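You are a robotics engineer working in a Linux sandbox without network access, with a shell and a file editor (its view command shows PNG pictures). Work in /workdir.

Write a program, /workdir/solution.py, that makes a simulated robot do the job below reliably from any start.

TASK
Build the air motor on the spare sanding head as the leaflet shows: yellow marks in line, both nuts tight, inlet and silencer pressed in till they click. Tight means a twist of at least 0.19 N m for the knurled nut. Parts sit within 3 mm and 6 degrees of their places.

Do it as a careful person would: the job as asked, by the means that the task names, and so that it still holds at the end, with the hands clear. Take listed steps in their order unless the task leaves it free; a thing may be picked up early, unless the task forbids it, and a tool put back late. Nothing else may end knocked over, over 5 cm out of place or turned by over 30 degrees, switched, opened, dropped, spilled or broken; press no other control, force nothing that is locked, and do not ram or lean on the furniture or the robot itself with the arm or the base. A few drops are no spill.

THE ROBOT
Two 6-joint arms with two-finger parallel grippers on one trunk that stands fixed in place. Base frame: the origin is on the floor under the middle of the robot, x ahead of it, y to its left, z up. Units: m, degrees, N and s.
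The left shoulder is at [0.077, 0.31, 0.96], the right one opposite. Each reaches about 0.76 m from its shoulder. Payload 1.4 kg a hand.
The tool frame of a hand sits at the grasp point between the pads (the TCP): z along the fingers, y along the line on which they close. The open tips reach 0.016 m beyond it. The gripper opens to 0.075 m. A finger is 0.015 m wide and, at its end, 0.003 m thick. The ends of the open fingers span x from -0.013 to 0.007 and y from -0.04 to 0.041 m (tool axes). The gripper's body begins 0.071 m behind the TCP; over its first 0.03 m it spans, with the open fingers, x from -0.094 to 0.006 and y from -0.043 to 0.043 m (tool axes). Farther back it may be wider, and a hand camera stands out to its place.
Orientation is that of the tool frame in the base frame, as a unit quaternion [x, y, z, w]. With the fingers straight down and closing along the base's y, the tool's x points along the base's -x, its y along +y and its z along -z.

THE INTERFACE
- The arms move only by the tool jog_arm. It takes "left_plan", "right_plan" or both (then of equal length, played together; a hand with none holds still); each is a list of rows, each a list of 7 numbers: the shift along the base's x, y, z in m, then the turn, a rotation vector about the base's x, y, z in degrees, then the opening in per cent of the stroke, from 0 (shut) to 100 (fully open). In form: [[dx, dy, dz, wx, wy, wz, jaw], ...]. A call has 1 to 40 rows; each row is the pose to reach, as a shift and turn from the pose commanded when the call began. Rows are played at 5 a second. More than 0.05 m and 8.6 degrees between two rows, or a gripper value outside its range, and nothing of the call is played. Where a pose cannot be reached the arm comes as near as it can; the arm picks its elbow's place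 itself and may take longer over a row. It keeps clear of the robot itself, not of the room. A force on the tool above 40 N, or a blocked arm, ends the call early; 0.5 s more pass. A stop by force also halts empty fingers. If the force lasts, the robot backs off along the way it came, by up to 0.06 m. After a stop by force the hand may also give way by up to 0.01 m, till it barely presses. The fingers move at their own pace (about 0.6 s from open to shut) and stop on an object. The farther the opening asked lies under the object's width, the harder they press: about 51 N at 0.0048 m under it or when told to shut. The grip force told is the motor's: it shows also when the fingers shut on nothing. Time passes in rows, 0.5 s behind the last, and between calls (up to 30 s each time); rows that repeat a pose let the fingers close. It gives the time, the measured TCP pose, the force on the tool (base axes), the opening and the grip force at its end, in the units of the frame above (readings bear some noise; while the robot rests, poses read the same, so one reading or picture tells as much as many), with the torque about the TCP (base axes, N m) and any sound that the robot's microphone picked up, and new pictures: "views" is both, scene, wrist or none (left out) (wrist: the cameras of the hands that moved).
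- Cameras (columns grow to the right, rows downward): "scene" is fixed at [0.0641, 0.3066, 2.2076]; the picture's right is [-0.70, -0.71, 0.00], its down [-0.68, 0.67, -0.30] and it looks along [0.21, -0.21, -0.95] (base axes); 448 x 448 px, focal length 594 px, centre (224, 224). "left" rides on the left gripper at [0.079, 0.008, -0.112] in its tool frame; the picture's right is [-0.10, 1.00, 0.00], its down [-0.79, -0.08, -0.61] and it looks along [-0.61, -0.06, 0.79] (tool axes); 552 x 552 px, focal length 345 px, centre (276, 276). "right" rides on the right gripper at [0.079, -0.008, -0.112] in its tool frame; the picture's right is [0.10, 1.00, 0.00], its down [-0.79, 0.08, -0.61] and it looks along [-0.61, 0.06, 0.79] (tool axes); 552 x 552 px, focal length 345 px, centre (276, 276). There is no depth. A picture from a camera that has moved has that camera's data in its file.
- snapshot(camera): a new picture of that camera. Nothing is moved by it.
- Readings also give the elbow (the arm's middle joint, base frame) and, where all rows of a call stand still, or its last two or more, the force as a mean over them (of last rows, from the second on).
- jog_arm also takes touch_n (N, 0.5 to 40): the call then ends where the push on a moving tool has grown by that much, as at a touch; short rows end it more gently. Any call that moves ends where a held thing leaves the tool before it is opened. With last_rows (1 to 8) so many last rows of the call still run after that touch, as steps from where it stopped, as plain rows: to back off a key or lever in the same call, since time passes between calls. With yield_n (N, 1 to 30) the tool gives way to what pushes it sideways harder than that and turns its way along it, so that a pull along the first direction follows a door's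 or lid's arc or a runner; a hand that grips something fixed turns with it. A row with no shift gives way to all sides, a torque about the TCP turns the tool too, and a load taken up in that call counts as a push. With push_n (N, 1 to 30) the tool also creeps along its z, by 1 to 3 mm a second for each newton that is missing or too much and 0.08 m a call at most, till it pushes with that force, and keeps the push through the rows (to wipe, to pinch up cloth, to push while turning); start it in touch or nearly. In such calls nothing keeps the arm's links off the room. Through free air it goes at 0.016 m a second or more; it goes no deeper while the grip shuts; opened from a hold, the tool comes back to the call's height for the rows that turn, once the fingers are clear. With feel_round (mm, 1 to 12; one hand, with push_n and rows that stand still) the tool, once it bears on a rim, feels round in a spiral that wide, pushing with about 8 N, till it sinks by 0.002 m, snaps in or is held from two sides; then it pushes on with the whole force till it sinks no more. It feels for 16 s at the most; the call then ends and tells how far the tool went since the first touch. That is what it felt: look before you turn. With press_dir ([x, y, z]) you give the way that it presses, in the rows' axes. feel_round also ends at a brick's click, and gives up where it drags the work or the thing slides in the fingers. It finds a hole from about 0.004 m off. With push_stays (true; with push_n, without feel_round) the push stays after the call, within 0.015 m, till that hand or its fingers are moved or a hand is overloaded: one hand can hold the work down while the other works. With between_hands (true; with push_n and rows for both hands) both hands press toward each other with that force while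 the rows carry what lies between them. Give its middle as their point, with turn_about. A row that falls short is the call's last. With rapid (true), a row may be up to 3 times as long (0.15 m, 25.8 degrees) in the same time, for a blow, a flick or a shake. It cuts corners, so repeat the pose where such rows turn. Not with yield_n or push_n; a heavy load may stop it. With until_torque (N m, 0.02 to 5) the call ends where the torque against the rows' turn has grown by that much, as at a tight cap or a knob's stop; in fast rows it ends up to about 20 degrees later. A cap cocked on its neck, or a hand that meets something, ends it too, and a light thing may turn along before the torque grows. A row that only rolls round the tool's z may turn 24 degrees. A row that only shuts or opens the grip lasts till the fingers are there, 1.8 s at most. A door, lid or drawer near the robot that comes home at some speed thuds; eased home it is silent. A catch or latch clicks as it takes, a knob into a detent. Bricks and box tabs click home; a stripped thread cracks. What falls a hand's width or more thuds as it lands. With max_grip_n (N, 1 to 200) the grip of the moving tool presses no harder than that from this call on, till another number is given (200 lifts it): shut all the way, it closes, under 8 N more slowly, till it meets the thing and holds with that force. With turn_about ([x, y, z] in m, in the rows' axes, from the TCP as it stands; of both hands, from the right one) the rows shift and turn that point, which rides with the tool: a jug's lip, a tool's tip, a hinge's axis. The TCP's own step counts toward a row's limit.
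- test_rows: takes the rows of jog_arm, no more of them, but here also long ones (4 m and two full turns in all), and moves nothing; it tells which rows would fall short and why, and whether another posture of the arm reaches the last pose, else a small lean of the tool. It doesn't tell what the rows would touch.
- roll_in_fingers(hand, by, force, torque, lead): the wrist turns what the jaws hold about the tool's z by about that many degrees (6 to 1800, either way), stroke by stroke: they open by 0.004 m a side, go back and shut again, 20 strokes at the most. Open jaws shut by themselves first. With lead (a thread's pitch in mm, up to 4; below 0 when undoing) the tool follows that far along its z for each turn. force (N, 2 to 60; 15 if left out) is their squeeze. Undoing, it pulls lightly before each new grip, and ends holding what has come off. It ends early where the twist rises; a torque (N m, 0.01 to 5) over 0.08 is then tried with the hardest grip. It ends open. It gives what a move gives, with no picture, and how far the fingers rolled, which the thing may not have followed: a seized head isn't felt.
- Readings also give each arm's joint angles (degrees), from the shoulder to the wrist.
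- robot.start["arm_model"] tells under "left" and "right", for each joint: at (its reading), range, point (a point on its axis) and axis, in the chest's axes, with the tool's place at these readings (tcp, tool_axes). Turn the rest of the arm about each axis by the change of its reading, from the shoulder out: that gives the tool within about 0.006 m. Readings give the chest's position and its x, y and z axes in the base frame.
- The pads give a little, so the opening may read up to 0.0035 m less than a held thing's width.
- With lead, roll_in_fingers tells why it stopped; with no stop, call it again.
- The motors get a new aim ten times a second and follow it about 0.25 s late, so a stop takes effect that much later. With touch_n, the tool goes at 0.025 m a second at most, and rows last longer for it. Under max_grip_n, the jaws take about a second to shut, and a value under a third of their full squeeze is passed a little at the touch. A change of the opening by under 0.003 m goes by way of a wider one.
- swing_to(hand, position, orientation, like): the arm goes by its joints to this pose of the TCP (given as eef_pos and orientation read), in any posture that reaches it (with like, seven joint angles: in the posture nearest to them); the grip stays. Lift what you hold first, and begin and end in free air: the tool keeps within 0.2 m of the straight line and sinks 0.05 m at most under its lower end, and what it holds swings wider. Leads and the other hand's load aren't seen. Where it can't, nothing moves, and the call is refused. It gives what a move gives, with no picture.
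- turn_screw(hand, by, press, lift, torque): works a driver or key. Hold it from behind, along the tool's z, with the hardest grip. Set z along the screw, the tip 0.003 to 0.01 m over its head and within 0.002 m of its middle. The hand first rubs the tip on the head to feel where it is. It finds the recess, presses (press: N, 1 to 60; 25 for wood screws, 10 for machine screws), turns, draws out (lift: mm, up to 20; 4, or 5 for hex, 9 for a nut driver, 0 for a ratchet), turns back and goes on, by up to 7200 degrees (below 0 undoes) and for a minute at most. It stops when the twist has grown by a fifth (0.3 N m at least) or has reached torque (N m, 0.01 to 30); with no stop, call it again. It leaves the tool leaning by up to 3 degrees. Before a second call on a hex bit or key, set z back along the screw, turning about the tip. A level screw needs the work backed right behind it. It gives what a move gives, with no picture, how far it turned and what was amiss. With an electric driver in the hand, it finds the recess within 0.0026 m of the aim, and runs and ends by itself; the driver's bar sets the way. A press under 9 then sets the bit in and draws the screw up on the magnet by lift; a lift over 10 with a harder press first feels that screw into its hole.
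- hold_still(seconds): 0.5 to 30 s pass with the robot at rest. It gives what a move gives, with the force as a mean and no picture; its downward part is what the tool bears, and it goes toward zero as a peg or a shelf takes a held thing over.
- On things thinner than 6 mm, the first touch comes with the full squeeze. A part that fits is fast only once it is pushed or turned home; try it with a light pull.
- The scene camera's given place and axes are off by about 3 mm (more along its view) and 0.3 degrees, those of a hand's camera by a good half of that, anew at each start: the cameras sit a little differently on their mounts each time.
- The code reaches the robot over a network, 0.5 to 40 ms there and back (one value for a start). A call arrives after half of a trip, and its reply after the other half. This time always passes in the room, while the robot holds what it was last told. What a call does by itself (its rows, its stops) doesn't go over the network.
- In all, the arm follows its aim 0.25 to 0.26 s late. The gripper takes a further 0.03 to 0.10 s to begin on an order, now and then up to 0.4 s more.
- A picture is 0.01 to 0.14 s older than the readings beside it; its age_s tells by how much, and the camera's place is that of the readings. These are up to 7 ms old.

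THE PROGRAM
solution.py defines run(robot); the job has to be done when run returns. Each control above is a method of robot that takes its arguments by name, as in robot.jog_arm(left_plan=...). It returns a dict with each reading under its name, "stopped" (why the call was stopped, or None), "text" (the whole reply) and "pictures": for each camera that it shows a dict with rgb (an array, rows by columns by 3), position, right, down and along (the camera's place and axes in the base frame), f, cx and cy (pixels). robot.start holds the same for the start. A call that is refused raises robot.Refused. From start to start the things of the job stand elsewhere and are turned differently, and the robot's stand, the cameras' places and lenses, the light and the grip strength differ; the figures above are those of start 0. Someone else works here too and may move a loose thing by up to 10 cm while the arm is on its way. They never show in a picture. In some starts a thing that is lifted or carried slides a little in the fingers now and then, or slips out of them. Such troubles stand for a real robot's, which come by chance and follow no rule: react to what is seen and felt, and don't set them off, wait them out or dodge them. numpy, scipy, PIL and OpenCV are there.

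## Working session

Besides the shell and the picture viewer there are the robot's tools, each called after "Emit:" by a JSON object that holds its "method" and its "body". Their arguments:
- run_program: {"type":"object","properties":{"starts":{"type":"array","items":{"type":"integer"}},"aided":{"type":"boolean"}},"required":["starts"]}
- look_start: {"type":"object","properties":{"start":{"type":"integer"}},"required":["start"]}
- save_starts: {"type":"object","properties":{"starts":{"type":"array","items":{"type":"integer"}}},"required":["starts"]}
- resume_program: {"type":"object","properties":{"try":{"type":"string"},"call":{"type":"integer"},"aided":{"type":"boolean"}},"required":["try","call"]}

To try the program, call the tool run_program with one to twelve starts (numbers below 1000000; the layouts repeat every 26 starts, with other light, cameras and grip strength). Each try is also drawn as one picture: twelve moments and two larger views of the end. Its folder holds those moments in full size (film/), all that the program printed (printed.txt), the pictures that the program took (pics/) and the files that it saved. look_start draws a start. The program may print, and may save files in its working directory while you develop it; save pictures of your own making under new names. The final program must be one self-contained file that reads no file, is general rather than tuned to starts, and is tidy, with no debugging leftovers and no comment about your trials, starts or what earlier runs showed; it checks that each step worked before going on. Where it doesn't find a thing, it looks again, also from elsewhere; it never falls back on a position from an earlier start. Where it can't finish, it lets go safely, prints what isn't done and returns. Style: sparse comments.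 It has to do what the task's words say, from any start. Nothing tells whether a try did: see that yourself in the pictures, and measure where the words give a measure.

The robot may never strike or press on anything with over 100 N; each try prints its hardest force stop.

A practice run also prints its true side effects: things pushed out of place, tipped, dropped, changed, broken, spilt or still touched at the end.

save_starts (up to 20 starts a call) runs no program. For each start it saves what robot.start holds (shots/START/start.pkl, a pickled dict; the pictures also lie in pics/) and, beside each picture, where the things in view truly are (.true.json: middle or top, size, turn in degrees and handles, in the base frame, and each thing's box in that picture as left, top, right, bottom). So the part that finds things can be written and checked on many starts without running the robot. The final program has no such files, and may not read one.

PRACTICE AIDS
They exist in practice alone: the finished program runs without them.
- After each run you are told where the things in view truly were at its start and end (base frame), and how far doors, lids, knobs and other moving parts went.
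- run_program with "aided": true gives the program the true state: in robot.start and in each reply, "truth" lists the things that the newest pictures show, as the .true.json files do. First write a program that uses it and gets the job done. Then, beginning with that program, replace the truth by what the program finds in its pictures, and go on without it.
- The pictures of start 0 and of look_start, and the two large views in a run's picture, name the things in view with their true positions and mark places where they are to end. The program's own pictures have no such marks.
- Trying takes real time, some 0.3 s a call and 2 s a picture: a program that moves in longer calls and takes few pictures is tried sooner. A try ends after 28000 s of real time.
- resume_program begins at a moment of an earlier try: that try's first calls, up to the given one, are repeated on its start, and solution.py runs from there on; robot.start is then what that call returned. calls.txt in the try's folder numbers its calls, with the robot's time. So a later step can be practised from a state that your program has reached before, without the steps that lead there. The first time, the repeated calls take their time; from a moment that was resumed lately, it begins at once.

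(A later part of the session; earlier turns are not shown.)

```bash
cd /workdir; cat src/m_job.py
```

```text
# ---------------------------------------------------------------- the leaflet's steps

THREAD_PITCH, NUT_TWIST = 1.25 * MM, 0.26


class Option:
    """A loose part as a candidate for a place; scores(lies) ranks the holds that reach that place."""

    def __init__(self, bench, part, scores):
        self.part, self.scores = part, scores
        self.riders = [t for t in bench.things if t.kind in GRIPS and not t.built and t.middle[2] > part.middle[2] + 3 * MM
                       and part.shape.distance(apply(inv(part.pose), t.cloud - 5 * MM * UP)).min() < -1.5 * MM]
        self.spaces = {arm: bench.space(arm, [part] + self.riders) for arm in bench.arms}
        self.grasp = self.grasp_at(part.pose)
        on_motor = part.middle[2] > bench.head[2, 3] + SEAT * MM
        self.urgency = self.grasp.score * (0.5 if self.riders else 1) + 2 * on_motor - 0.1 * part.pose[0, 3]

    def grasp_at(self, T):
        return direct_grasp(self.part.kind, T, [(score, self.spaces[space.arm], hold) for score, space, hold in self.scores(toppled(T))])


class Job(Bench):
    def survey(self):
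        for arm in sorted(self.arms, key=lambda a: -abs(a.tool[1, 3])):
            arm.swing(posture(arm, *REST))
        left, right = self.arms
        views, self.head = calibrate_on_head(left, *rough_head(left), spread(60, 0, 0, 6))
        views += calibrate_on_head(right, look_round(right), self.head, spread(0, 0, 0, 0))[0]
        self.things = [Thing("head", self.head, HEAD)]
        self.take_stock(views)

    def take_stock(self, views=()):
        """Finds all that is not yet on the motor; while something is missing, it looks from elsewhere as well."""
        fixed = [t for t in self.things if t.built or t.kind == "head"]
        for variant in range(len(LOOKOUT_CHANGES)):
            for arm in self.arms * (variant > 0 or not views):
                views = [*views, *look_round(arm, variant)]
                glide(arm, posture(arm, *REST))
            chart = Chart(views)
            for thing in fixed:
                chart.add(thing)
            missing = [kind for kind, (count, *_) in STOCK.items() if not chart.find(kind, count - len(self.built(kind)))]
            self.things, self.walls = chart.things, np.array([[0, -1, chart.grid[chart.table][:, 1].max() - 0.015]])
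            keep_survey(self, views, missing)  #D
            if not missing:
                return

    def read_rotor(self, arms=None):
        """Measures how the rotor is turned and which slots hold a vane. Returns False if a vane lies on top instead."""
        rotor, vanes = self.built("rotor")[0], self.built("vane")
        views = self.views_of_head(rotor, arms)
        for view in views:
            view.screens = [s for s in view.screens if s[0] is not SHAPES["vane"]]
        refit_mate(views, rotor)
        seats = [slot @ shift(14.8 * MM) for slot in slots_of(rotor)]
        inside, between = brown_shares(views, rotor, [any(flat_distance(seat, v.pose) < 9.2 * MM for v in vanes) for seat in seats])
        log('  rotor', round(yaw_of(rotor.pose) / DEG), inside.round(2), between.round(2), keep=(views, rotor, rotor.pose))  #D
        if between.max() < 0.45:
            self.things = [t for t in self.things if t not in vanes]
            self.things += [Thing("vane", seat, built=True) for seat, brown in zip(seats, inside) if brown > 0.45]
        return between.max() < 0.45

    def recover(self):
        """Draws the hands back after a mishap and, if they are empty, looks where everything is now."""
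        for arm in sorted(self.arms, key=lambda a: -a.tool[2, 3]):
            if arm.held and arm.width < (GRIPS[arm.held.kind].width - 5) * MM:
                arm.held = None
            arm.force = GRIPS[arm.held.kind].weight * UP if arm.held else np.zeros(3)
            if not arm.held and arm.width > arm.opening + 2 * MM:
                arm.grip(arm.width + 2 * RELEASE)
            low = self.at(0, 0, STUD_TOP + 45)[2, 3] - apply(arm.tool, FINGERTIP)[2]
            if low > 0:
                arm.go(shift(z=low if flat_distance(arm.tool, self.head) < 0.07 else min(low, 0.06)) @ arm.tool, 0.01)
            self.park(arm)
        if self.built("cylinder") and len(self.built("plate")) < 2:
            eye = min(self.arms, key=lambda a: a.held is not None)
            self.watch(eye.other, self.at(0, 0, 110)[:3, 3], [eye.other.q], self.built("rotor")[0], 1.0)
            self.read_rotor([eye])
            self.park(eye)
        if not any(arm.held for arm in self.arms):
            self.take_stock()

    def attempt(self, step):
        for last in (False, False, False, True):
            try:
                return step()
            except Failure as trouble:
                log('TROUBLE', trouble, level=-1); dump_state()  #D
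                if last:
                    raise
                self.recover()

    def at(self, x, y, z):
        return self.head @ shift(x * MM, y * MM, z * MM)

    def built(self, kind):
        return [t for t in self.things if t.kind == kind and t.built]

    def free_places(self, part):
        """Places on the table where the part can be put down, the handiest first; one that lay may lie again."""
        tree = cKDTree(np.vstack([t.cloud[:, :2] for t in self.things if t is not part]))
        stances, reach = [(rot_z(yaw * DEG)) for yaw in range(0, GRIPS[part.kind].symmetry or 1, 45)], part.shape.reach
        if part.pose[2, 2] < 0.9:
            stances += [rot_z(yaw * DEG) @ lying(part.shape) for yaw in range(0, 360, 45)]
            reach = np.hypot(reach, part.shape.height / 2)
        front = max(self.head[0, 3] - 0.215 + reach, 0.25)
        grid = np.array(list(itertools.product(np.arange(front, 0.58, 0.02), np.arange(-0.42, 0.43, 0.02))))
        room = tree.query(grid)[0] - reach
        merit = np.minimum(room, 0.06) - 0.06 * norm(grid - part.pose[:2, 3]) - 0.1 * np.abs(grid[:, 0] - 0.42)
        spots = []
        for k in np.argsort(-merit):
            if room[k] > 0.012 and all(norm(grid[k] - spot) > 0.09 for spot in spots):
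                spots.append(grid[k])
        return [Place(part.kind, shift(*spot, TABLE_Z) @ stance, 15) for spot in spots[:8] for stance in stances]

    def plan_detour(self, option, floor):
        """A grasp and a place on the table from which the part can be taken better."""
        part, best = option.part, (Grasp(floor, None, None, 0), None)
        picks = [(best_pick(space, part.kind, part.pose, hold), liking, space, hold)
                 for space in option.spaces.values() for hold, liking in holds(part.kind, toppled(part.pose))]
        picks = sorted((p for p in picks if p[0].score > 0), key=lambda p: -p[0].score * p[1])[:36]
        for place in self.free_places(part):
            there = Grasp(0.0, None, None, 0)
            for grasp, liking, space, hold in picks:
                if liking * both(grasp.score, 1.8) > max(there.score, best[0].score / 1.2):
                    score = liking * both(grasp.score, place.best(space, hold)[0])
                    there = max(there, grasp._replace(score=score), key=lambda g: g.score)
            if both(there.score, 2) > best[0].score:
                score = both(there.score, option.grasp_at(place.pose).score)
                if score > best[0].score:
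                    best = there._replace(score=score), place
            if picks and best[0].score > min(1.4, picks[0][0].score):
                break
        return best

    def put_down(self, arm, place):
        part, hold = arm.held, inv(arm.in_hand)
        seat = place.best(self.space(arm), hold, 5)[1]
        if seat is None:
            raise Failure(f"the {part.kind} cannot be put down as it is held")
        self.travel(arm, arm.reach(shift(z=0.04) @ seat @ hold))
        arm.go(shift(z=-6 * MM) @ seat @ hold, 0.006)
        self.let_go(arm, arm.in_hand, 0.05)
        part.pose = nudged(seat, gap(part.pose, seat) * [1, 1, 0, 0, 0, 1])
        self.relocate(arm, part, 14 * MM)
        self.park(arm)

    def unload(self, arm):
        """Puts what the hand holds on a free spot of the table."""
        space, hold = self.space(arm), inv(arm.in_hand)
        self.put_down(arm, max(self.free_places(arm.held), key=lambda place: min(place.best(space, hold)[0], 1.4)))

    def set_aside(self, part):
        anywhere = Place(part.kind, self.at(0, 0, STUD_TOP + 20))
        scores = functools.lru_cache(None)(lambda lies: place_scores([self.space(arm) for arm in self.arms], anywhere, lies))
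        grasp, stop = self.plan_detour(Option(self, part, scores), 0.0)
        if not stop:
            raise Failure(f"the {part.kind} cannot be moved out of the way")
        log('ASIDE', part.kind, part.pose[:3, 3].round(3), stop.pose[:2, 3].round(2), grasp.arm.hand, round(grasp.score, 2), level=0)  #D
        self.pick(part, grasp)
        self.put_down(grasp.arm, stop)

    def rake(self, arm, part):
        """Hooks shut fingers over a rim of a part that is out of grasp, and slides it a step towards a better place."""
        space, tree = self.space(arm, [part]), cKDTree(np.vstack([t.guard[:, :2] for t in self.things if t is not part]))

        def room(points):
            return tree.query(points[:, :2])[0].min()

        level = max(part.shape.height - 8 * MM, 4 * MM) * UP
        for start, end in pulls(arm, part, rake_goal(space, part, room), room)[:300]:
            hold = rake_hold(space, np.linspace(start, end, 4) + level)
            if hold is not None:
                break
        else:
            raise Failure(f"the {part.kind} is out of reach")
        log('RAKE', part.kind, part.pose[:2, 3].round(3), round(yaw_of(part.pose) / DEG), start[:2].round(3), end[:2].round(3), (arm.inverse(shift(*(start + level)) @ hold) / DEG).round(), 'expect', pulls.ends[(*end,)][:2, 3].round(3), round(yaw_of(pulls.ends[(*end,)]) / DEG), level=0); self.expect = pulls.ends[(*end,)]  #D
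        on_part = apply(inv(part.pose), [start + level, end + level])
        self.travel(arm, arm.reach(shift(*(start + level + 0.04 * UP)) @ hold), MM)
        self.relocate(arm, part, 14 * MM)
        start, end = apply(upright(part.pose), on_part)
        arm.land(shift(*(start + 6 * MM * UP)) @ hold, 0.025)
        arm.force, arm.force_point = -4 * UP, FINGERTIP
        arm.follow([arm.reach(shift(*start) @ hold)] * 2 + arm.line_path(shift(*start) @ hold, shift(*end) @ hold, 4 * MM))
        arm.force = np.zeros(3)
        arm.go(shift(z=part.cloud[:, 2].max() + 0.03 - apply(arm.tool, FINGERTIP)[2]) @ arm.tool)
        self.recover()

    def fetch(self, place):
        """Takes up a part so that it can go to the place; if need be, it is first freed, drawn nearer or put down another way."""
        kind = place.kind
        for arm in self.arms:
            if arm.held and arm.held.kind == kind and place.best(self.space(arm), inv(arm.in_hand), 5)[0] > 0:
                return arm
            if arm.held:
                self.unload(arm)
        scores = functools.lru_cache(None)(lambda lies: place_scores([self.space(arm) for arm in self.arms], place, lies))
        if not scores(False):
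            raise Failure(f"no hand reaches the place of the {kind}")
        detours = 0
        for _ in range(14):
            options = [Option(self, part, scores) for part in self.things if part.kind == kind and not part.built]
            if not options:
                raise Lost(f"no {kind} is to be seen")
            option = max(options, key=lambda o: o.urgency)
            part, grasp = option.part, option.grasp
            near = min(self.arms, key=lambda arm: distance_from(arm, part.middle))
            if option.riders:
                self.set_aside(option.riders[0])
                continue
            if distance_from(near, part.middle) > 0.54 and kind not in TIPPY and not graspable(option.spaces[near], kind, part.pose, 0.45):
                self.rake(near, part)
                continue
            if detours < 2 and grasp.score < min(WORKABLE if kind in TIPPY or detours else GOOD, 0.8 * scores(False)[0][0]):
                first, stop = self.plan_detour(option, 1.25 * grasp.score)
                if stop:
                    log('DETOUR', kind, part.pose[:3, 3].round(3), stop.pose[:2, 3].round(2), toppled(stop.pose), first.arm.hand, round(first.score, 2), level=0)  #D
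                    self.pick(part, first)
                    self.put_down(first.arm, stop)
                    detours += 1
                    continue
            if not grasp.arm:
                break
            log('FETCH', part.kind, part.pose[:3, 3].round(3), grasp.arm.hand, round(grasp.score, 2), 'pitch', round(np.arcsin(-grasp.tool[2, 0]) / DEG), level=0)  #D
            self.pick(part, grasp)
            return grasp.arm
        raise Failure(f"no grasp takes the {kind} to its place")

    def insert(self, place):
        """Fetches a part and leads it into its place, without letting go."""
        arm = self.fetch(place)
        part, hold, space = arm.held, inv(arm.in_hand), self.space(arm)
        _, seat, drop = place.best(space, hold, 5)
        if seat is None:
            raise Failure(f"the {part.kind} cannot be put in as it is held")
        entry = shift(z=place.entry) @ seat
        postures = [arm.reach(shift(z=z) @ seat @ hold) for z in (place.entry + 3 * MM, drop, place.entry + 0.04)]
        self.watch(arm, entry[:3, 3], postures, part)
        clear = max(place.entry + 0.02, self.at(0, 0, STUD_TOP + 14)[2, 3] - seat[2, 3])
        self.travel(arm, arm.reach(shift(z=clear) @ seat @ hold))
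        arm.land(shift(z=9 * MM) @ entry @ hold)
        carried, entry = self.engage(arm, entry, np.interp(place.entry - drop, (3 * MM, 7 * MM), (0.8 * MM, 3.8 * MM)), place.mate)
        seat = shift(z=-place.entry) @ entry
        if part.kind == "rotor":
            seat[:3, 3] = place.pose[:3, 3]
        self.slide(arm, carried, shift(z=drop) @ seat)
        return arm, carried, seat

    def leave(self, arm, carried):
        part = arm.held
        top = max(self.at(0, 0, STUD_TOP)[2, 3], (arm.tool @ carried)[2, 3] + part.shape.height)
        self.let_go(arm, carried, top + 0.015 - apply(arm.tool, FINGERTIP)[2])
        part.built = True
        return part

    def stack(self, kind, y, z, entry, drops, mate=None):
        place = Place(kind, self.at(0, y, z), entry, drops, mate and self.built(mate)[0])
        arm, carried, seat = self.insert(place)
        return self.leave(arm, carried), place.pose @ rot_z(yaw_of(inv(self.head) @ seat)), place.entry

    def vane_place(self, rotor):
        """The handiest free slot, across from the vane block, and the moves that then bring the next one there."""
        side = -1 if any(t.kind == "block" and t.pose[1, 3] < self.head[1, 3] for t in self.things) else 1
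        arm = max(self.arms, key=lambda a: (bool(a.held and a.held.kind == "vane"), SIDE[a.hand] == side))
        choice = [inv(arm.in_hand)] if arm.held and arm.held.kind == "vane" else [hold for hold, _ in holds("vane")]
        slots = [s for s in slots_of(rotor) if all(flat_distance(s @ shift(15 * MM), v.pose) > 9 * MM for v in self.built("vane"))]
        slots.sort(key=lambda s: abs(wrap(yaw_of(s) + side * 114 * DEG)))
        space, options = self.space(arm), []
        for slot, end in itertools.product(slots, (166, 150, None)):
            angle = wrap(-side * end * DEG - yaw_of(slot)) if end and len(slots) > 1 else 0.0
            turns = [slot @ rot_z(a) @ inv(slot) for a in np.linspace(0, angle, 2 + int(abs(angle) / (4 * DEG)))]
            play = 3.1 + 2.1 * np.cos(yaw_of(inv(self.head) @ slot))
            place = Place("vane", slot @ shift((14.3 + min(play / 2, 1.3)) * MM), 30, (23, 25), rotor, turns[::-8])
            options.append((min(max(place.best(space, hold)[0] for hold in choice), 0.4), place, turns))
        return max(options, key=lambda option: option[0])[1:]

    def vane(self, count):
        """Puts a vane into a free slot, so that there are so many, and with it turns the rotor on to the next slot."""
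        if len(self.built("vane")) >= count:
            return
        rotor = self.built("rotor")[0]
        self.built("shaft")[0].pose = shift(*rotor.pose[:2, 3], self.at(0, 0, 58)[2, 3])
        place, turns = self.vane_place(rotor)
        arm, carried, seat = self.insert(place)
        log('  turn rotor', round(yaw_of(place.pose) / DEG), round(yaw_of(turns[-1]) / DEG))  #D
        arm.follow([arm.reach(shift(z=16 * MM) @ move @ seat @ inv(carried)) for move in turns])
        for thing in [rotor] + self.built("vane"):
            thing.pose = turns[-1] @ thing.pose
        seat, carried = turns[-1] @ seat, self.locate_held(arm, False)
        if arm.held.pose[2, 3] - seat[2, 3] > place.entry - 2.5 * MM:
            raise Failure("the vane came out of its slot")
        vane = self.leave(arm, carried)
        for _ in range(3):
            fit = self.inspect(vane, seat, place.entry)
            height = (vane.pose[2, 3] - seat[2, 3]) * (fit.count > 30 and fit.support > 0.6)
            if not 2.5 * MM < height < 26 * MM:
                break
            self.press(vane, height)
        vane.pose = seat
        if height > 2.5 * MM or not self.read_rotor():
            self.things.remove(vane)
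        if len(self.built("vane")) < count:
            raise Lost("the vane is not in its slot")

    def tighten(self, y):
        """Runs a nut down stroke by stroke; near its seat the strokes go in short pieces, till the twist is there."""
        seat, opening = self.at(0, y, 138), 34 * MM
        nut = min(self.built("nut"), key=lambda t: flat_distance(t.pose, seat))
        arm, hold, last, first = best_sweep([self.space(a, [nut]) for a in self.arms], seat[:3, 3], opening)
        if first - last < 20 * DEG:
            raise Failure("no hand has room to turn the nut")
        height = nut.pose[2, 3] - seat[2, 3]

        def tool(angle, rise=0.0):
            return shift(*seat[:3, 3]) @ shift(z=max(height, 0) + rise) @ rot_z(angle) @ hold

        def arc(a, b):
            return np.linspace(a, b, 2 + int(abs(a - b) / (7.5 * DEG)))[1:]

        self.watch(arm, seat[:3, 3], [arm.reach(tool(a, z)) for a in np.r_[0, np.linspace(first, last, 9)] for z in (0, 0.035)], nut)
        self.travel(arm, arm.reach(tool(0, 0.035)), opening)
        arm.land(tool(0), 0.025)
        angle, idle, squeeze, near = 0.0, [0.06], 34, False
        for stroke in range(70):
            near = near or height < 0.8 * MM
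            begin, end = np.clip((first, last), -35 * DEG, 35 * DEG) if near else (first, last)
            arm.follow([arm.reach(tool(a)) for a in arc(angle, begin)], ease=True)
            if stroke % 4 == 3:
                self.inspect(nut, seat, 0.012)
                height = nut.pose[2, 3] - seat[2, 3]
                near = near and height < 1.5 * MM
            arm.grip(0, squeeze if near else 20)
            arm.force, arm.force_point = -3 * UP * (height > 6.5 * MM), FINGERTIP
            angles, twists = arc(begin, end), []
            for piece in np.array_split(angles, max(len(angles) // 2, 1) if near else 1):
                arm.follow([arm.reach(tool(a)) for a in piece])
                angle = piece[-1]
                twists.append(arm.twist(seat[:3, 3]) - np.median(idle))
                if twists[-1] > NUT_TWIST or arm.width < 0.02 or np.sum(np.greater(twists, NUT_TWIST / 2)) > 2:
                    break
            log('  stroke', stroke, round(height / MM, 1), round((begin - angle) / DEG), np.round(twists, 2), round(np.median(idle), 2), squeeze * near, arm.width)  #D
            tight, resisted = near and twists[-1] > NUT_TWIST, max(twists) > NUT_TWIST / 2 or arm.width < 0.02
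            arm.force = np.zeros(3)
            arm.relax()
            arm.grip(opening)
            if tight:
                arm.go(tool(angle, 0.035))
                self.inspect(nut, seat, 0.012)
                if nut.pose[2, 3] - seat[2, 3] > 1.5 * MM:
                    raise Failure("the nut binds above its seat")
                return
            if resisted:
                near, squeeze = True, min(squeeze + 8 * near, 60)
            else:
                height -= (begin - angle) / (2 * np.pi) * THREAD_PITCH
                idle += [twists[-1] + np.median(idle)] * (not near)
        raise Failure("the nut does not get tight")

    def fitting(self, kind, x):
        cover = self.built("cover")[0]
        for arm in self.arms:
            arm.heard.clear()
        arm, carried, seat = self.insert(Place(kind, upright(cover.pose) @ shift(x * MM, 0, 15 * MM), 12, (0,), cover))
        goal = seat @ inv(carried)
        for push in (8, 16, 24):
            if not any("snap" in sound or "click" in sound for sound in arm.heard):
                log('  push', push)  #D
                arm.force, arm.force_point = -push * UP, carried[:3, 3]
                arm.go(goal)
        clicked = any("snap" in sound or "click" in sound for sound in arm.heard)
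        part = self.leave(arm, carried)
        return None if clicked else (part, seat @ shift(z=2 * MM), 0.012)

    def carry_out(self, step):
        """Does a step. If it gives back a part and its seat, that is checked, and the step is done again if the part is gone."""
        for _ in range(3):
            placed = self.attempt(step)
            if not placed or self.attempt(functools.partial(self.settle, *placed)):
                return
            log('TROUBLE', placed[0].kind, 'gone', level=-1)  #D
            self.things.remove(placed[0])
            self.recover()
        raise Failure("the part does not stay in its place")

    def steps(self):
        return ([lambda: self.stack("bearing", 0, 62, 8, (5,)),
                 lambda: self.stack("shaft", 0, 58, 12, (1,)),
                 lambda: self.stack("plate", 0, 70, 81, (1, 10, 20)),
                 lambda: self.stack("rotor", 0, 80, 48, (1, 8), "shaft"),
                 lambda: self.stack("cylinder", 0, 80, 71, (1, 8))] + [functools.partial(self.vane, n + 1) for n in range(5)] +
                [lambda: self.stack("plate", 0, 110, 41, (1,)),
                 lambda: self.stack("bearing", 0, 120, 8, (1,), "shaft"),
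                 lambda: self.stack("cover", 0, 120, 31, (1,)),
                 lambda: self.stack("washer", 36, 136, 15, (4,)),
                 lambda: self.stack("washer", -36, 136, 15, (4,)),
                 lambda: self.stack("nut", 36, 145.5, 5.5, (0,)), lambda: self.tighten(36),
                 lambda: self.stack("nut", -36, 145.5, 5.5, (0,)), lambda: self.tighten(-36),
                 lambda: self.fitting("inlet", -16), lambda: self.fitting("silencer", 16)])
```

```bash
cd /workdir; cat src/k_hands.py
```

```text
# ---------------------------------------------------------------- handling parts

class Bench:
    """The two arms and all that stands on the table."""

    def __init__(self, robot):
        self.arms = [Arm(robot, hand) for hand in SIDE]
        self.arms[0].other, self.arms[1].other = self.arms[::-1]
        self.things, self.walls, self.head = [], np.zeros((0, 3)), None

    def space(self, arm, without=(), postures=()):
        away = [a.held for a in self.arms] + list(without)
        return Space(arm, [t for t in self.things if t not in away], self.walls, postures or [posture(arm.other, *REST)])

    def travel(self, arm, q, opening=None, without=()):
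        """Goes to a posture; the other arm makes room if it has to."""
        other = arm.other
        arm.opening = arm.opening if opening is None else opening
        width = max(arm.opening, arm.width)
        for last_try in (False, True):
            space = self.space(arm, without, [other.q])
            try:
                if not last_try and space.clearance(q, width) < min(1, self.space(arm, without).clearance(q, width)):
                    raise Failure("the other arm is in the way")
                stops = space.route(arm.q, q, width, 1.5 if last_try else 0)
                break
            except Failure:
                if last_try:
                    raise
                self.park(other)
        self.run_through(arm, stops)

    def run_through(self, arm, stops):
        path = [q for a, b in zip(stops, stops[1:]) for q in arm.joint_path(a, b, 0.03 if arm.held else 0.04)]
        path.insert(-1, 0.7 * path[-1] + 0.3 * ([stops[0]] + path)[-2])
        arm.trim = np.zeros(3)
        if not arm.follow(path, ease=True) or np.abs(arm.q - stops[-1]).max() > 8 * DEG:
            raise Failure(f"the {arm.hand} arm stopped on its way")

    def park(self, arm):
        rest = posture(arm, *REST)
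        if np.abs(arm.q - rest).max() > 5 * DEG:
            self.run_through(arm, self.space(arm, postures=[arm.other.q]).route(arm.q, rest, arm.width, 1.5))

    def look(self, arm, subject):
        """A picture that knows what may hide the subject."""
        view, other = arm.view(), arm.other
        view.screens = screens(view, subject, self.things) + [(hand_shape(other.width), other.tool)]
        return view

    def relocate(self, arm, part, radius):
        """Corrects the pose of a part at rest from a new picture; a hidden part goes by its holder, or stays as it was."""
        view, holder = self.look(arm, part), self.holder(part)
        if holder:
            fit = fit_resting([view], holder, radius)
            holder = holder if fit.support > 0.4 else None
        if holder:
            for thing in [t for t in self.things if self.holder(t) is holder] + [holder]:
                thing.pose = fit.pose @ inv(holder.pose) @ thing.pose
        fit = fit_resting([view], part, radius, bool(holder))
        log('  relocate', part.kind, (gap(fit.pose, part.pose) / U).round(1), round(fit.support, 2), fit.count, keep=([view], part, fit.pose), level=2)  #D
        if fit.count >= 10 and fit.support > 0.45:
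            part.pose = fit.pose
        elif fit.count >= 20 and not (holder and fit.support > 0.1):
            raise Lost(f"the {part.kind} is not where it was")

    def holder(self, part):
        """The block or board that a part rests on, if any."""
        for thing in self.things:
            if thing.kind in ("block", "board") and thing is not part and part.pose[2, 3] > thing.pose[2, 3] + 3 * MM:
                if thing.shape.distance(apply(inv(thing.pose), [part.pose[:3, 3]]))[0] < 4 * MM:
                    return thing
        return None

    def pick(self, part, grasp):
        arm, grip, hold = grasp.arm, GRIPS[part.kind], inv(part.pose) @ grasp.tool
        rise = max(0.035, part.cloud[:, 2].max() + 0.02 - apply(grasp.tool, FINGERTIP)[2])
        self.travel(arm, arm.reach(shift(z=rise) @ grasp.tool), grasp.opening)
        self.relocate(arm, part, 14 * MM)
        thin = np.ptp(part.cloud[:, 2]) < 0.012
        arm.land(shift(z=2 * MM * thin) @ part.pose @ hold, rise - 0.01)
        for attempt in range(6):
            if attempt < 2:
                self.relocate(arm, part, 4 * MM)
            miss = apply(part.pose @ hold, FINGERTIP) - apply(arm.tool, FINGERTIP)
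            log('  pick miss', (miss / MM).round(1), (gap(part.pose @ hold, arm.tool)[3:] / DEG).round(1))  #D
            if attempt == 5 or max(norm(miss[:2]) / 1.7, abs(miss[2]) / (0.7 if thin else 1.5)) < (1 + 0.25 * attempt) * MM:
                break
            arm.land(part.pose @ hold)
        arm.grip(0, grip.squeeze)
        log('  width', round(arm.width / MM, 1), arm.reply[arm.hand + '_finger_force'])  #D
        if abs(arm.width / MM + 1.2 - grip.width) > 3.2:
            arm.grip(grasp.opening)
            arm.go(shift(z=rise) @ arm.tool)
            raise Lost(f"the fingers missed the {part.kind}")
        arm.in_hand = inv(arm.tool) @ part.pose
        arm.in_hand[1, 3] = inv(hold)[1, 3]
        arm.held, arm.force, arm.force_point = part, grip.weight * UP, apply(inv(arm.tool), part.middle)
        arm.go(shift(z=0.04) @ arm.tool, 0.01)

    def watch(self, arm, point, postures, part, slope=0.6):
        """Brings the other hand's camera to where it sees the point from the side while the arm works there."""
        eye = arm.other
        space, tool = self.space(eye, [part], postures), arm.forward(postures[0])
        sight = unit(point - apply(tool, arm.mount[:3, 3]))
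        screens = [(hand_shape(GRIPS[part.kind].width * MM), inv(tool)), (STUDS, inv(self.head))]
        screens += [(t.shape, inv(t.pose)) for t in self.things if t.built and t.cloud[:, 2].max() > point[2] + 4 * MM]

        def merit(camera):
            ray, distance = unit(point - camera[:3, 3]), norm(point - camera[:3, 3])
            across = unit(np.cross(UP, ray))
            probes = point + MM * np.array([a * across + z * UP for a in (-10, -5, 0, 5, 10) for z in (2, 9, 16)])
            hidden = np.any([shape.hides(apply(into, camera[:3, 3]), apply(into, probes), 0) for shape, into in screens], axis=0)
            backed = STUDS.hides(apply(inv(self.head), point + ray), apply(inv(self.head), probes), 0)
            return (1.5 * min(norm(np.cross(ray, sight)), 0.85) - 1.5 * hidden.mean() - 0.4 * backed.mean()
                    - 0.9 * abs(ray[2] + slope) - 3 * distance - 2 * norm(ray - camera[:3, 2]) ** 2)

        found, towards = [], heading(eye, point)
        for yaw, pitch, distance, aim in itertools.product(range(-60, 61, 12), (-8, 4, 14, 24, 34), (0.21, 0.24, 0.28, 0.33), (0, 0.2)):
            R = tool_turn(towards + yaw * DEG, pitch * DEG)
            T = shift(*(point - apply(R @ eye.mount, distance * np.array([0, -aim, 1])))) @ R
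            q = eye.inverse(T)
            if eye.margin(q) > 0:
                found.append((merit(T @ eye.mount) - 3 * max(STEADY_ELBOW - q[2], 0), q))
        found.append((merit(eye.tool @ eye.mount) + (0.12 if eye.opening == FULL_OPENING else -9), eye.q))
        for _, q in sorted(found, key=lambda f: -f[0]):
            if space.clearance(q, FULL_OPENING) > 2:
                if np.abs(q - eye.q).max() > 0:
                    self.travel(eye, q, FULL_OPENING)
                return

    def views_of_head(self, subject, arms=None):
        """Pictures from both hands, their cameras placed by what they see of the head."""
        views = []
        for arm in arms or self.arms:
            view = self.look(arm, subject)
            screens = view.screens
            view.screens = [s for s in screens if s[0] is not HEAD] + [(subject.shape, subject.pose)]
            place_camera(view, self.head, [(t.shape, t.pose) for t in self.things if t.built and t is not subject])
            view.screens = [(shape, shift(z=-1.2 * MM) @ T) for shape, T in screens]
            views.append(view)
        return views

    def locate_held(self, arm, loose, mate=None):
        """Measures where the held part and its mate are."""
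        part = arm.held
        part.pose = arm.tool @ arm.in_hand
        views = self.views_of_head(part)
        own = views[self.arms.index(arm)]
        hidden = part.kind == "washer"
        fit = fit_held(views, part.shape, own, arm.in_hand, loose and not hidden)
        if not (loose or hidden) and (fit.support < 0.75 or fit.surprise > 1.5):
            fit = max(fit, fit_held(views, part.shape, own, arm.in_hand, True), key=lambda f: f.support)
        log('  held', (gap(inv(own.tool) @ fit.pose, arm.in_hand) / U).round(1), round(fit.support, 2), fit.count, keep=(views, part, fit.pose), level=2)  #D
        if fit.support < 0.35:
            raise Lost(f"the {part.kind} is not seen in the fingers")
        part.pose, arm.in_hand = fit.pose, inv(own.tool) @ fit.pose
        if mate:
            for view in views:
                view.screens = [s for s in view.screens if s[0] is not mate.shape] + [(part.shape, part.pose)]
            refit_mate(views, mate)
        return inv(arm.tool) @ fit.pose

    def engage(self, arm, goal, depth, mate):
        """Lines the held part up over the goal, where it first meets its counterpart, and rubs it in."""
        part = arm.held
        on_mate = inv(mate.pose) @ goal if mate else None
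        if mate and mate.kind == "shaft":
            on_mate[:2, 3] = 0
        for attempt in range(12):
            carried = self.locate_held(arm, attempt == 0, mate)
            if mate:
                goal = upright(mate.pose @ on_mate)
            if not GRIPS[part.kind].symmetry:
                goal = goal @ rot_z(yaw_of(inv(goal) @ part.pose))
            miss = gap(goal, part.pose)
            log(' engage', (miss / U).round(1))  #D
            if miss[2] > depth and norm(miss[:2]) < min(1.5 * MM + 1.2 * miss[2], 8 * MM):
                return carried, goal
            if attempt or norm(miss[3:]) > 1.5 * DEG or norm(miss[:2]) > 4 * MM:
                arm.land(shift(z=5 * MM) @ goal @ inv(carried))
            if attempt < 11:
                push = 1.3 if part.kind == "bearing" else 2.5
                arm.rub(goal @ inv(carried), (3.5, 4.5, 6, 5, 7.5)[attempt % 5] * MM, push, (-1) ** attempt)
        raise Failure(f"the {part.kind} did not go in")

    def slide(self, arm, carried, goal):
        """Leads the engaged part straight down to the goal. Returns how far it stays short of it."""
        part = arm.held
        if not GRIPS[part.kind].symmetry:
            goal = goal @ rot_z(yaw_of(inv(goal) @ part.pose))
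        stalls = 0
        while True:
            height = (arm.tool @ carried)[2, 3] - goal[2, 3]
            if height < 2 * MM or stalls > 1:
                return height
            aim = max(height - 0.022, 0)
            start, end = (shift(z=z) @ goal @ inv(carried) for z in (height, aim))
            arm.follow(arm.line_path(start, end, 0.005))
            if (arm.tool @ carried)[2, 3] - goal[2, 3] > aim + 3 * MM:
                arm.shake()
            log('  slide', (gap(arm.tool @ carried, goal) / U).round(1), round(aim / MM))  #D
            stalls += (arm.tool @ carried)[2, 3] - goal[2, 3] > height - 2 * MM

    def let_go(self, arm, carried, rise):
        """Eases the arm, opens the fingers and draws them straight up."""
        part = arm.held
        arm.force = np.zeros(3)
        arm.relax()
        part.pose = arm.tool @ carried
        space, width = self.space(arm), GRIPS[part.kind].width * MM
        plays = [play for play in (10 * MM, 6 * MM) if space.clearance(arm.q, width + play, footing=True) > 0.9]
        arm.grip(width + max(plays + [RELEASE]))
        arm.held = None
        arm.go(shift(z=rise) @ arm.tool, 0.015)

    def inspect(self, part, seat, highest, arms=None):
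        """Measures how a part that was let go lies over its seat: shift and turn."""
        views = self.views_of_head(part, arms)
        fit = fit_seated(views, part, seat, highest)
        log('  inspect', (gap(fit.pose, seat) / U).round(1), round(fit.support, 2), fit.count, keep=(views, part, fit.pose))  #D
        part.pose = fit.pose
        return fit

    def press(self, part, depth):
        """Bears on the high side of a part with shut fingers."""
        spots = PRESS_RADII.get(part.kind, 0) * MM * np.array([[np.cos(a), np.sin(a), 0] for a in np.arange(12) * np.pi / 6])
        spots[:, 2] = [max(p.z1 for p in part.shape.solids if p.flat_gap(apply(p.into, spot)) < 0) for spot in spots]
        spots = np.unique(apply(part.pose, spots), axis=0)
        spots = spots[spots[:, 2] > spots[:, 2].max() - max(0.4 * MM, 0.2 * np.ptp(spots[:, 2]))]
        spaces = [self.space(arm, [part]) for arm in self.arms]
        touch, spot = max(((best_touch(spaces, [s + 0.02 * UP, s - min(depth, 6 * MM) * UP]), s) for s in spots), key=lambda t: t[0].score)
        arm = touch.arm
        if not arm:
            raise Failure(f"no hand can press the {part.kind} down")
        log('  PRESS', part.kind, arm.hand, round(touch.score, 2), round(depth / MM, 1), level=0)  #D
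        on = shift(*spot) @ touch.tool
        above = shift(z=max(0.03, self.at(0, 0, STUD_TOP + 15)[2, 3] - spot[2])) @ on
        self.watch(arm, spot, [arm.reach(on), arm.reach(above)], part)
        self.travel(arm, arm.reach(above), MM)
        arm.land(shift(z=5 * MM) @ on, above[2, 3] - on[2, 3] - 0.015)
        arm.force_point = FINGERTIP
        arm.rub(shift(z=-min(depth, 4 * MM)) @ on, 3 * MM, 2.5)
        arm.go(above)

    def settle(self, part, seat, highest):
        """Makes sure that a part that was let go lies on its seat, and presses it there if it hangs.

        Returns False if the part is not there at all.
        """
        for attempt in range(6):
            seen = self.inspect(part, seat, highest).support > 0.4
            for arm in self.arms:
                if not seen:
                    self.park(arm)
                    self.watch(arm, apply(seat, part.shape.height * UP), [arm.q], part)
                    seen = self.inspect(part, seat, highest, [arm.other]).support > 0.35
            if not seen:
                return False
            height, slack = part.pose[2, 3] - seat[2, 3], (1.7 + 0.25 * attempt) * MM
            if height < slack and tilt_of(part.pose) * part.shape.reach < slack:
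                part.pose = shift(z=-height) @ (part.pose if part.kind == "shaft" else upright(part.pose))
                return True
            self.press(part, max(height, 0))
        raise Failure(f"the {part.kind} does not go down to its seat")
```

```bash
cd /workdir; cat dev/mk.py dev/build.py dev/harness.py dev/main.py dev/lg dev/sm.py dev/ed.py
```

```text
"mk.py [last step] [run-folder step] [extra.py]: builds a development solution.py"
import sys,glob,subprocess
a=[x for x in sys.argv[1:] if not x.endswith('.py')]; last=int(a[0]) if a else 99; res=None
if len(a)>1: res={int(r.split('start')[1]):glob.glob(f'/workdir/runs/{r}/ck{k}_*.pkl')[0] for r,k in zip(a[1::2],a[2::2])}; print(*res.values())
open('/tmp/cfg.py','w').write(f'LAST={last}; RESUME={res!r}\n')
subprocess.run(['python3','/workdir/dev/build.py','/workdir/dev/harness.py','/tmp/cfg.py','/workdir/dev/main.py']+[x for x in sys.argv[1:] if x.endswith('.py')])
import sys,glob
parts=[open(f).read().rstrip('\n')+'\n' for f in sorted(glob.glob('/workdir/src/*.py'))]+[open(f).read() for f in sys.argv[1:]]
open('/workdir/solution.py','w').write('\n\n'.join(parts))
import pickle,time,sys
np.set_printoptions(suppress=True,linewidth=200)
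class Counted:
    def __init__(s,r,n=0): s.r=r; s.n=n; s.start=r.start; s.Refused=r.Refused; s.truth={}; s.log=[]
    def __getstate__(s): return dict(n=s.n)
    def __setstate__(s,d): s.__dict__.update(d)
    def __getattr__(s,k):
        f=getattr(s.r,k)
        def g(**a):
            s.n+=1; r=f(**a)
            for t in r.get('truth') or []: s.truth[(t['name'],*t['centre'])]=t
            [log(l,level=0) for l in r['text'].split('\n') if l.startswith('heard')]
            s.last=r; return r
        return g
NAMES={'ball bearing':'bearing','motor shaft':'shaft','end plate':'plate','rotor':'rotor','motor cylinder':'cylinder','vane':'vane','motor cover':'cover','washer':'washer','knurled nut':'nut','air inlet':'inlet','silencer':'silencer','vane block':'block','parts board':'board'}
def true_things(ts):
    out=[]
    for t in ts:
        T=shift(*t['centre'][:2],t['foot_top_z'][0])@rot_z((t['yaw']+(0 if t['name'] in('vane','rotor') else 90))*DEG)
        if t['name']=='leaflet': out.append(Thing('leaflet',T@shift(-.0965)@rot_y(-61*DEG)))
        elif t['name'] in NAMES: out.append(Thing(NAMES[t['name']],T))
    return out
U=np.r_[[MM]*3,[DEG]*3]; ROBOT=None; PRINT=-1; KEEP=[0]
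def log(*a,level=1,keep=None):
    if ROBOT is None: return
    t=' '.join(' '.join(str(x).split()) if isinstance(x,np.ndarray) else str(x) for x in a).replace('[ ','[').replace(' ]',']')
    if keep:
        views,part,T=keep
        pickle.dump((views,part.kind,part.pose,T,[a.in_hand for a in JOB.arms if a.held],JOB.head),open(f'k{ROBOT.n}.pkl','wb'))
    with open('log.txt','a') as f: f.write(f'{level} {ROBOT.n} {t}\n')
    if level<=PRINT: print(ROBOT.n,t)
def _view_state(s): return {k:v for k,v in s.__dict__.items() if k not in('tones','clear')}
View.__getstate__=_view_state
def _named_shape(k): return HEAD if k=='head' else SHAPES[k]
def _shape_reduce(s,p):
    for k,v in [('head',HEAD),*SHAPES.items()]:
        if v is s: return _named_shape,(k,)
    return object.__reduce_ex__(s,p)
Shape.__reduce_ex__=_shape_reduce
import types
_m=types.ModuleType('sol'); sys.modules['sol']=_m
for _k,_v in list(globals().items()):
    if (isinstance(_v,type) or _k=='_named_shape') and _v.__module__==_view_state.__module__: _v.__module__='sol'; setattr(_m,_k,_v)

def wrench(arm): return np.r_[arm.reply[arm.hand+'_force'],arm.reply[arm.hand+'_ft_torque']]
def weigh(arm):
    T=arm.tool; out=[]
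    for z in (.04,0,.04,0):
        arm.go(shift(z=z)@T,.01); out.append(np.r_[wrench(arm),jacobian(arm.hand,arm.reading).T@wrench(arm),arm.command-arm.reading])
    pickle.dump(out,open('wr.pkl','ab')); log('  weigh',arm.held.kind,np.array(out)[:,2],np.mean(out,0)[:3].round(1))
def keep_survey(job,views,missing):
    pickle.dump((views,job.head,list(ROBOT.truth.values()),job.things),open(f'survey{ROBOT.n}.pkl','wb'))
    log('STOCK missing',missing,[(t.kind,round(float(t.merit),2),round(tilt_of(t.pose)/DEG)) for t in job.things if not t.built and t.kind not in('head','leaflet') and (t.merit<.78 or tilt_of(t.pose)>.1)],level=0)

def trace(arm,before,part,options):
    r=arm.reply
    with open('trace.pkl','ab') as f: pickle.dump(dict(n=ROBOT.n,h=arm.hand,r0=before,c0=arm.command,c=np.array([c for c,_ in part]),r=arm.reading,off=arm.offset,w=wrench(arm),force=arm.force,fp=arm.force_point,width=arm.width,by=sys._getframe(2).f_code.co_name,reply={k:v for k,v in r.items() if k not in('pictures','truth')},opt=options),f)
import os
START=int(os.getcwd().split('start')[-1]) if '_start' in os.getcwd() else -1

def extra(arm): return [l for l in arm.reply['text'].split('\n') if not l.startswith(('left_','right_','chest','time')) and 'joints allow' not in l]

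def dump_state():
    import traceback; log(traceback.format_exc().replace('\n',' | '),level=4); pickle.dump((JOB,0),open(f'st{ROBOT.n}.pkl','wb'))
import traceback
def run(robot):
    global ROBOT,JOB
    if RESUME:
        JOB,first=pickle.load(open(RESUME[START] if len(RESUME)>1 else [*RESUME.values()][0],'rb')); ROBOT=Counted(robot,JOB.arms[0].robot.n)
        for a in JOB.arms: a.robot=ROBOT; a.__dict__.setdefault('berth',0)
        for t in JOB.things: t.shape.__dict__.setdefault('tint',None)
    else:
        ROBOT=Counted(robot); JOB=Job(ROBOT); JOB.survey(); first=0
    t0=time.time()
    try:
        if 'experiment' in globals(): return experiment(JOB)
        for i,step in list(enumerate(JOB.steps()+[lambda:0]))[first:LAST+1]:
            pickle.dump((JOB,i),open(f'ck{i}_{ROBOT.n}.pkl','wb'))
            if i<LAST: log("STEP",i,round(time.time()-t0),ROBOT.last.get("time_s") if "last" in ROBOT.__dict__ else 0,level=0); JOB.carry_out(step)
    except Exception as e:
        print('step',locals().get('i'),ROBOT.n,''.join(traceback.format_exc().splitlines(True)[-5:])); log(traceback.format_exc())
    print('real',round(time.time()-t0),'cpu',round(time.process_time()))
#!/bin/bash
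# lg run from to [level]
awk -v a=$2 -v b=$3 -v l=${4:-1} '$1<=l && $2>=a && $2<=b && (l>2 || $3!="tap" && $3!="camera")' /workdir/runs/$1/log.txt | cut -d' ' -f2- | sed -E 's/-?0\.([] ])/0\1/g; s/([[ -])0\./\1./g; s/  */ /g'
"sm.py run: per step engage looks / presses / troubles / last inspect z"
import sys,glob,re
K='be sh pl ro cy v1 v2 v3 v4 v5 pl be co w1 w2 n1 t1 n2 t2 in si'.split()
for d in sorted(glob.glob(f'/workdir/runs/{sys.argv[1]}_*')):
    try: L=open(d+'/log.txt').read()
    except: continue
    out=[]
    for b in L.split(' STEP ')[1:]:
        i=int(b.split()[0]); z=re.findall(r'inspect \[(.*?)\] (\S+)',b)
        out.append(K[i]+':'+str(max(b.count(' engage')-1,b.count(' stroke')))+'P'*b.count('PRESS')+'T'*b.count('TROUBLE')+'D'*(b.count('DETOUR')+b.count('ASIDE'))+'S'*b.count('STOP')+(f'({z[-1][0].split()[2]},{z[-1][1][1:]})' if z and (abs(float(z[-1][0].split()[2]))>.9 or float(z[-1][1])<.6) else ''))
    s=int(d.split('start')[1]); print(f'{s}/{s%26}',' '.join(out))
import re
def sub(f,a,b):
    f='/workdir/'+(f if '/' in f else __import__('glob').glob(f'/workdir/src/{f}_*')[0][9:]); s=open(f).read(); assert s.count(a)==1,(f,s.count(a),a); open(f,'w').write(s.replace(a,b))
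def put(f,text):
    "replaces the def/class whose header begins text (same indent), or appends it"
    f=__import__('glob').glob(f'/workdir/src/{f}_*')[0]; s=open(f).read(); text=text.strip('\n')+'\n'
    ind,kind,name=re.match(r'( *)(def|class) (\w+)',text).groups()
    ms=list(re.finditer(rf'^{ind}{kind} {name}\b.*\n(?:\n*{ind} +.*\n)*',s,re.M)); assert len(ms)<2,name
    s=s[:ms[0].start()]+text+s[ms[0].end():] if ms else s.rstrip('\n')+('\n\n' if ind else '\n\n\n')+text
    open(f,'w').write(s)
def cut(f,name):
    f=__import__('glob').glob(f'/workdir/src/{f}_*')[0]; s=open(f).read()
    m=re.search(rf'\n*^( *)(?:def|class) {name}\b.*\n(?:\n*\1 +.*\n)*',s,re.M); open(f,'w').write(s[:m.start()]+'\n'+s[m.end():])
```

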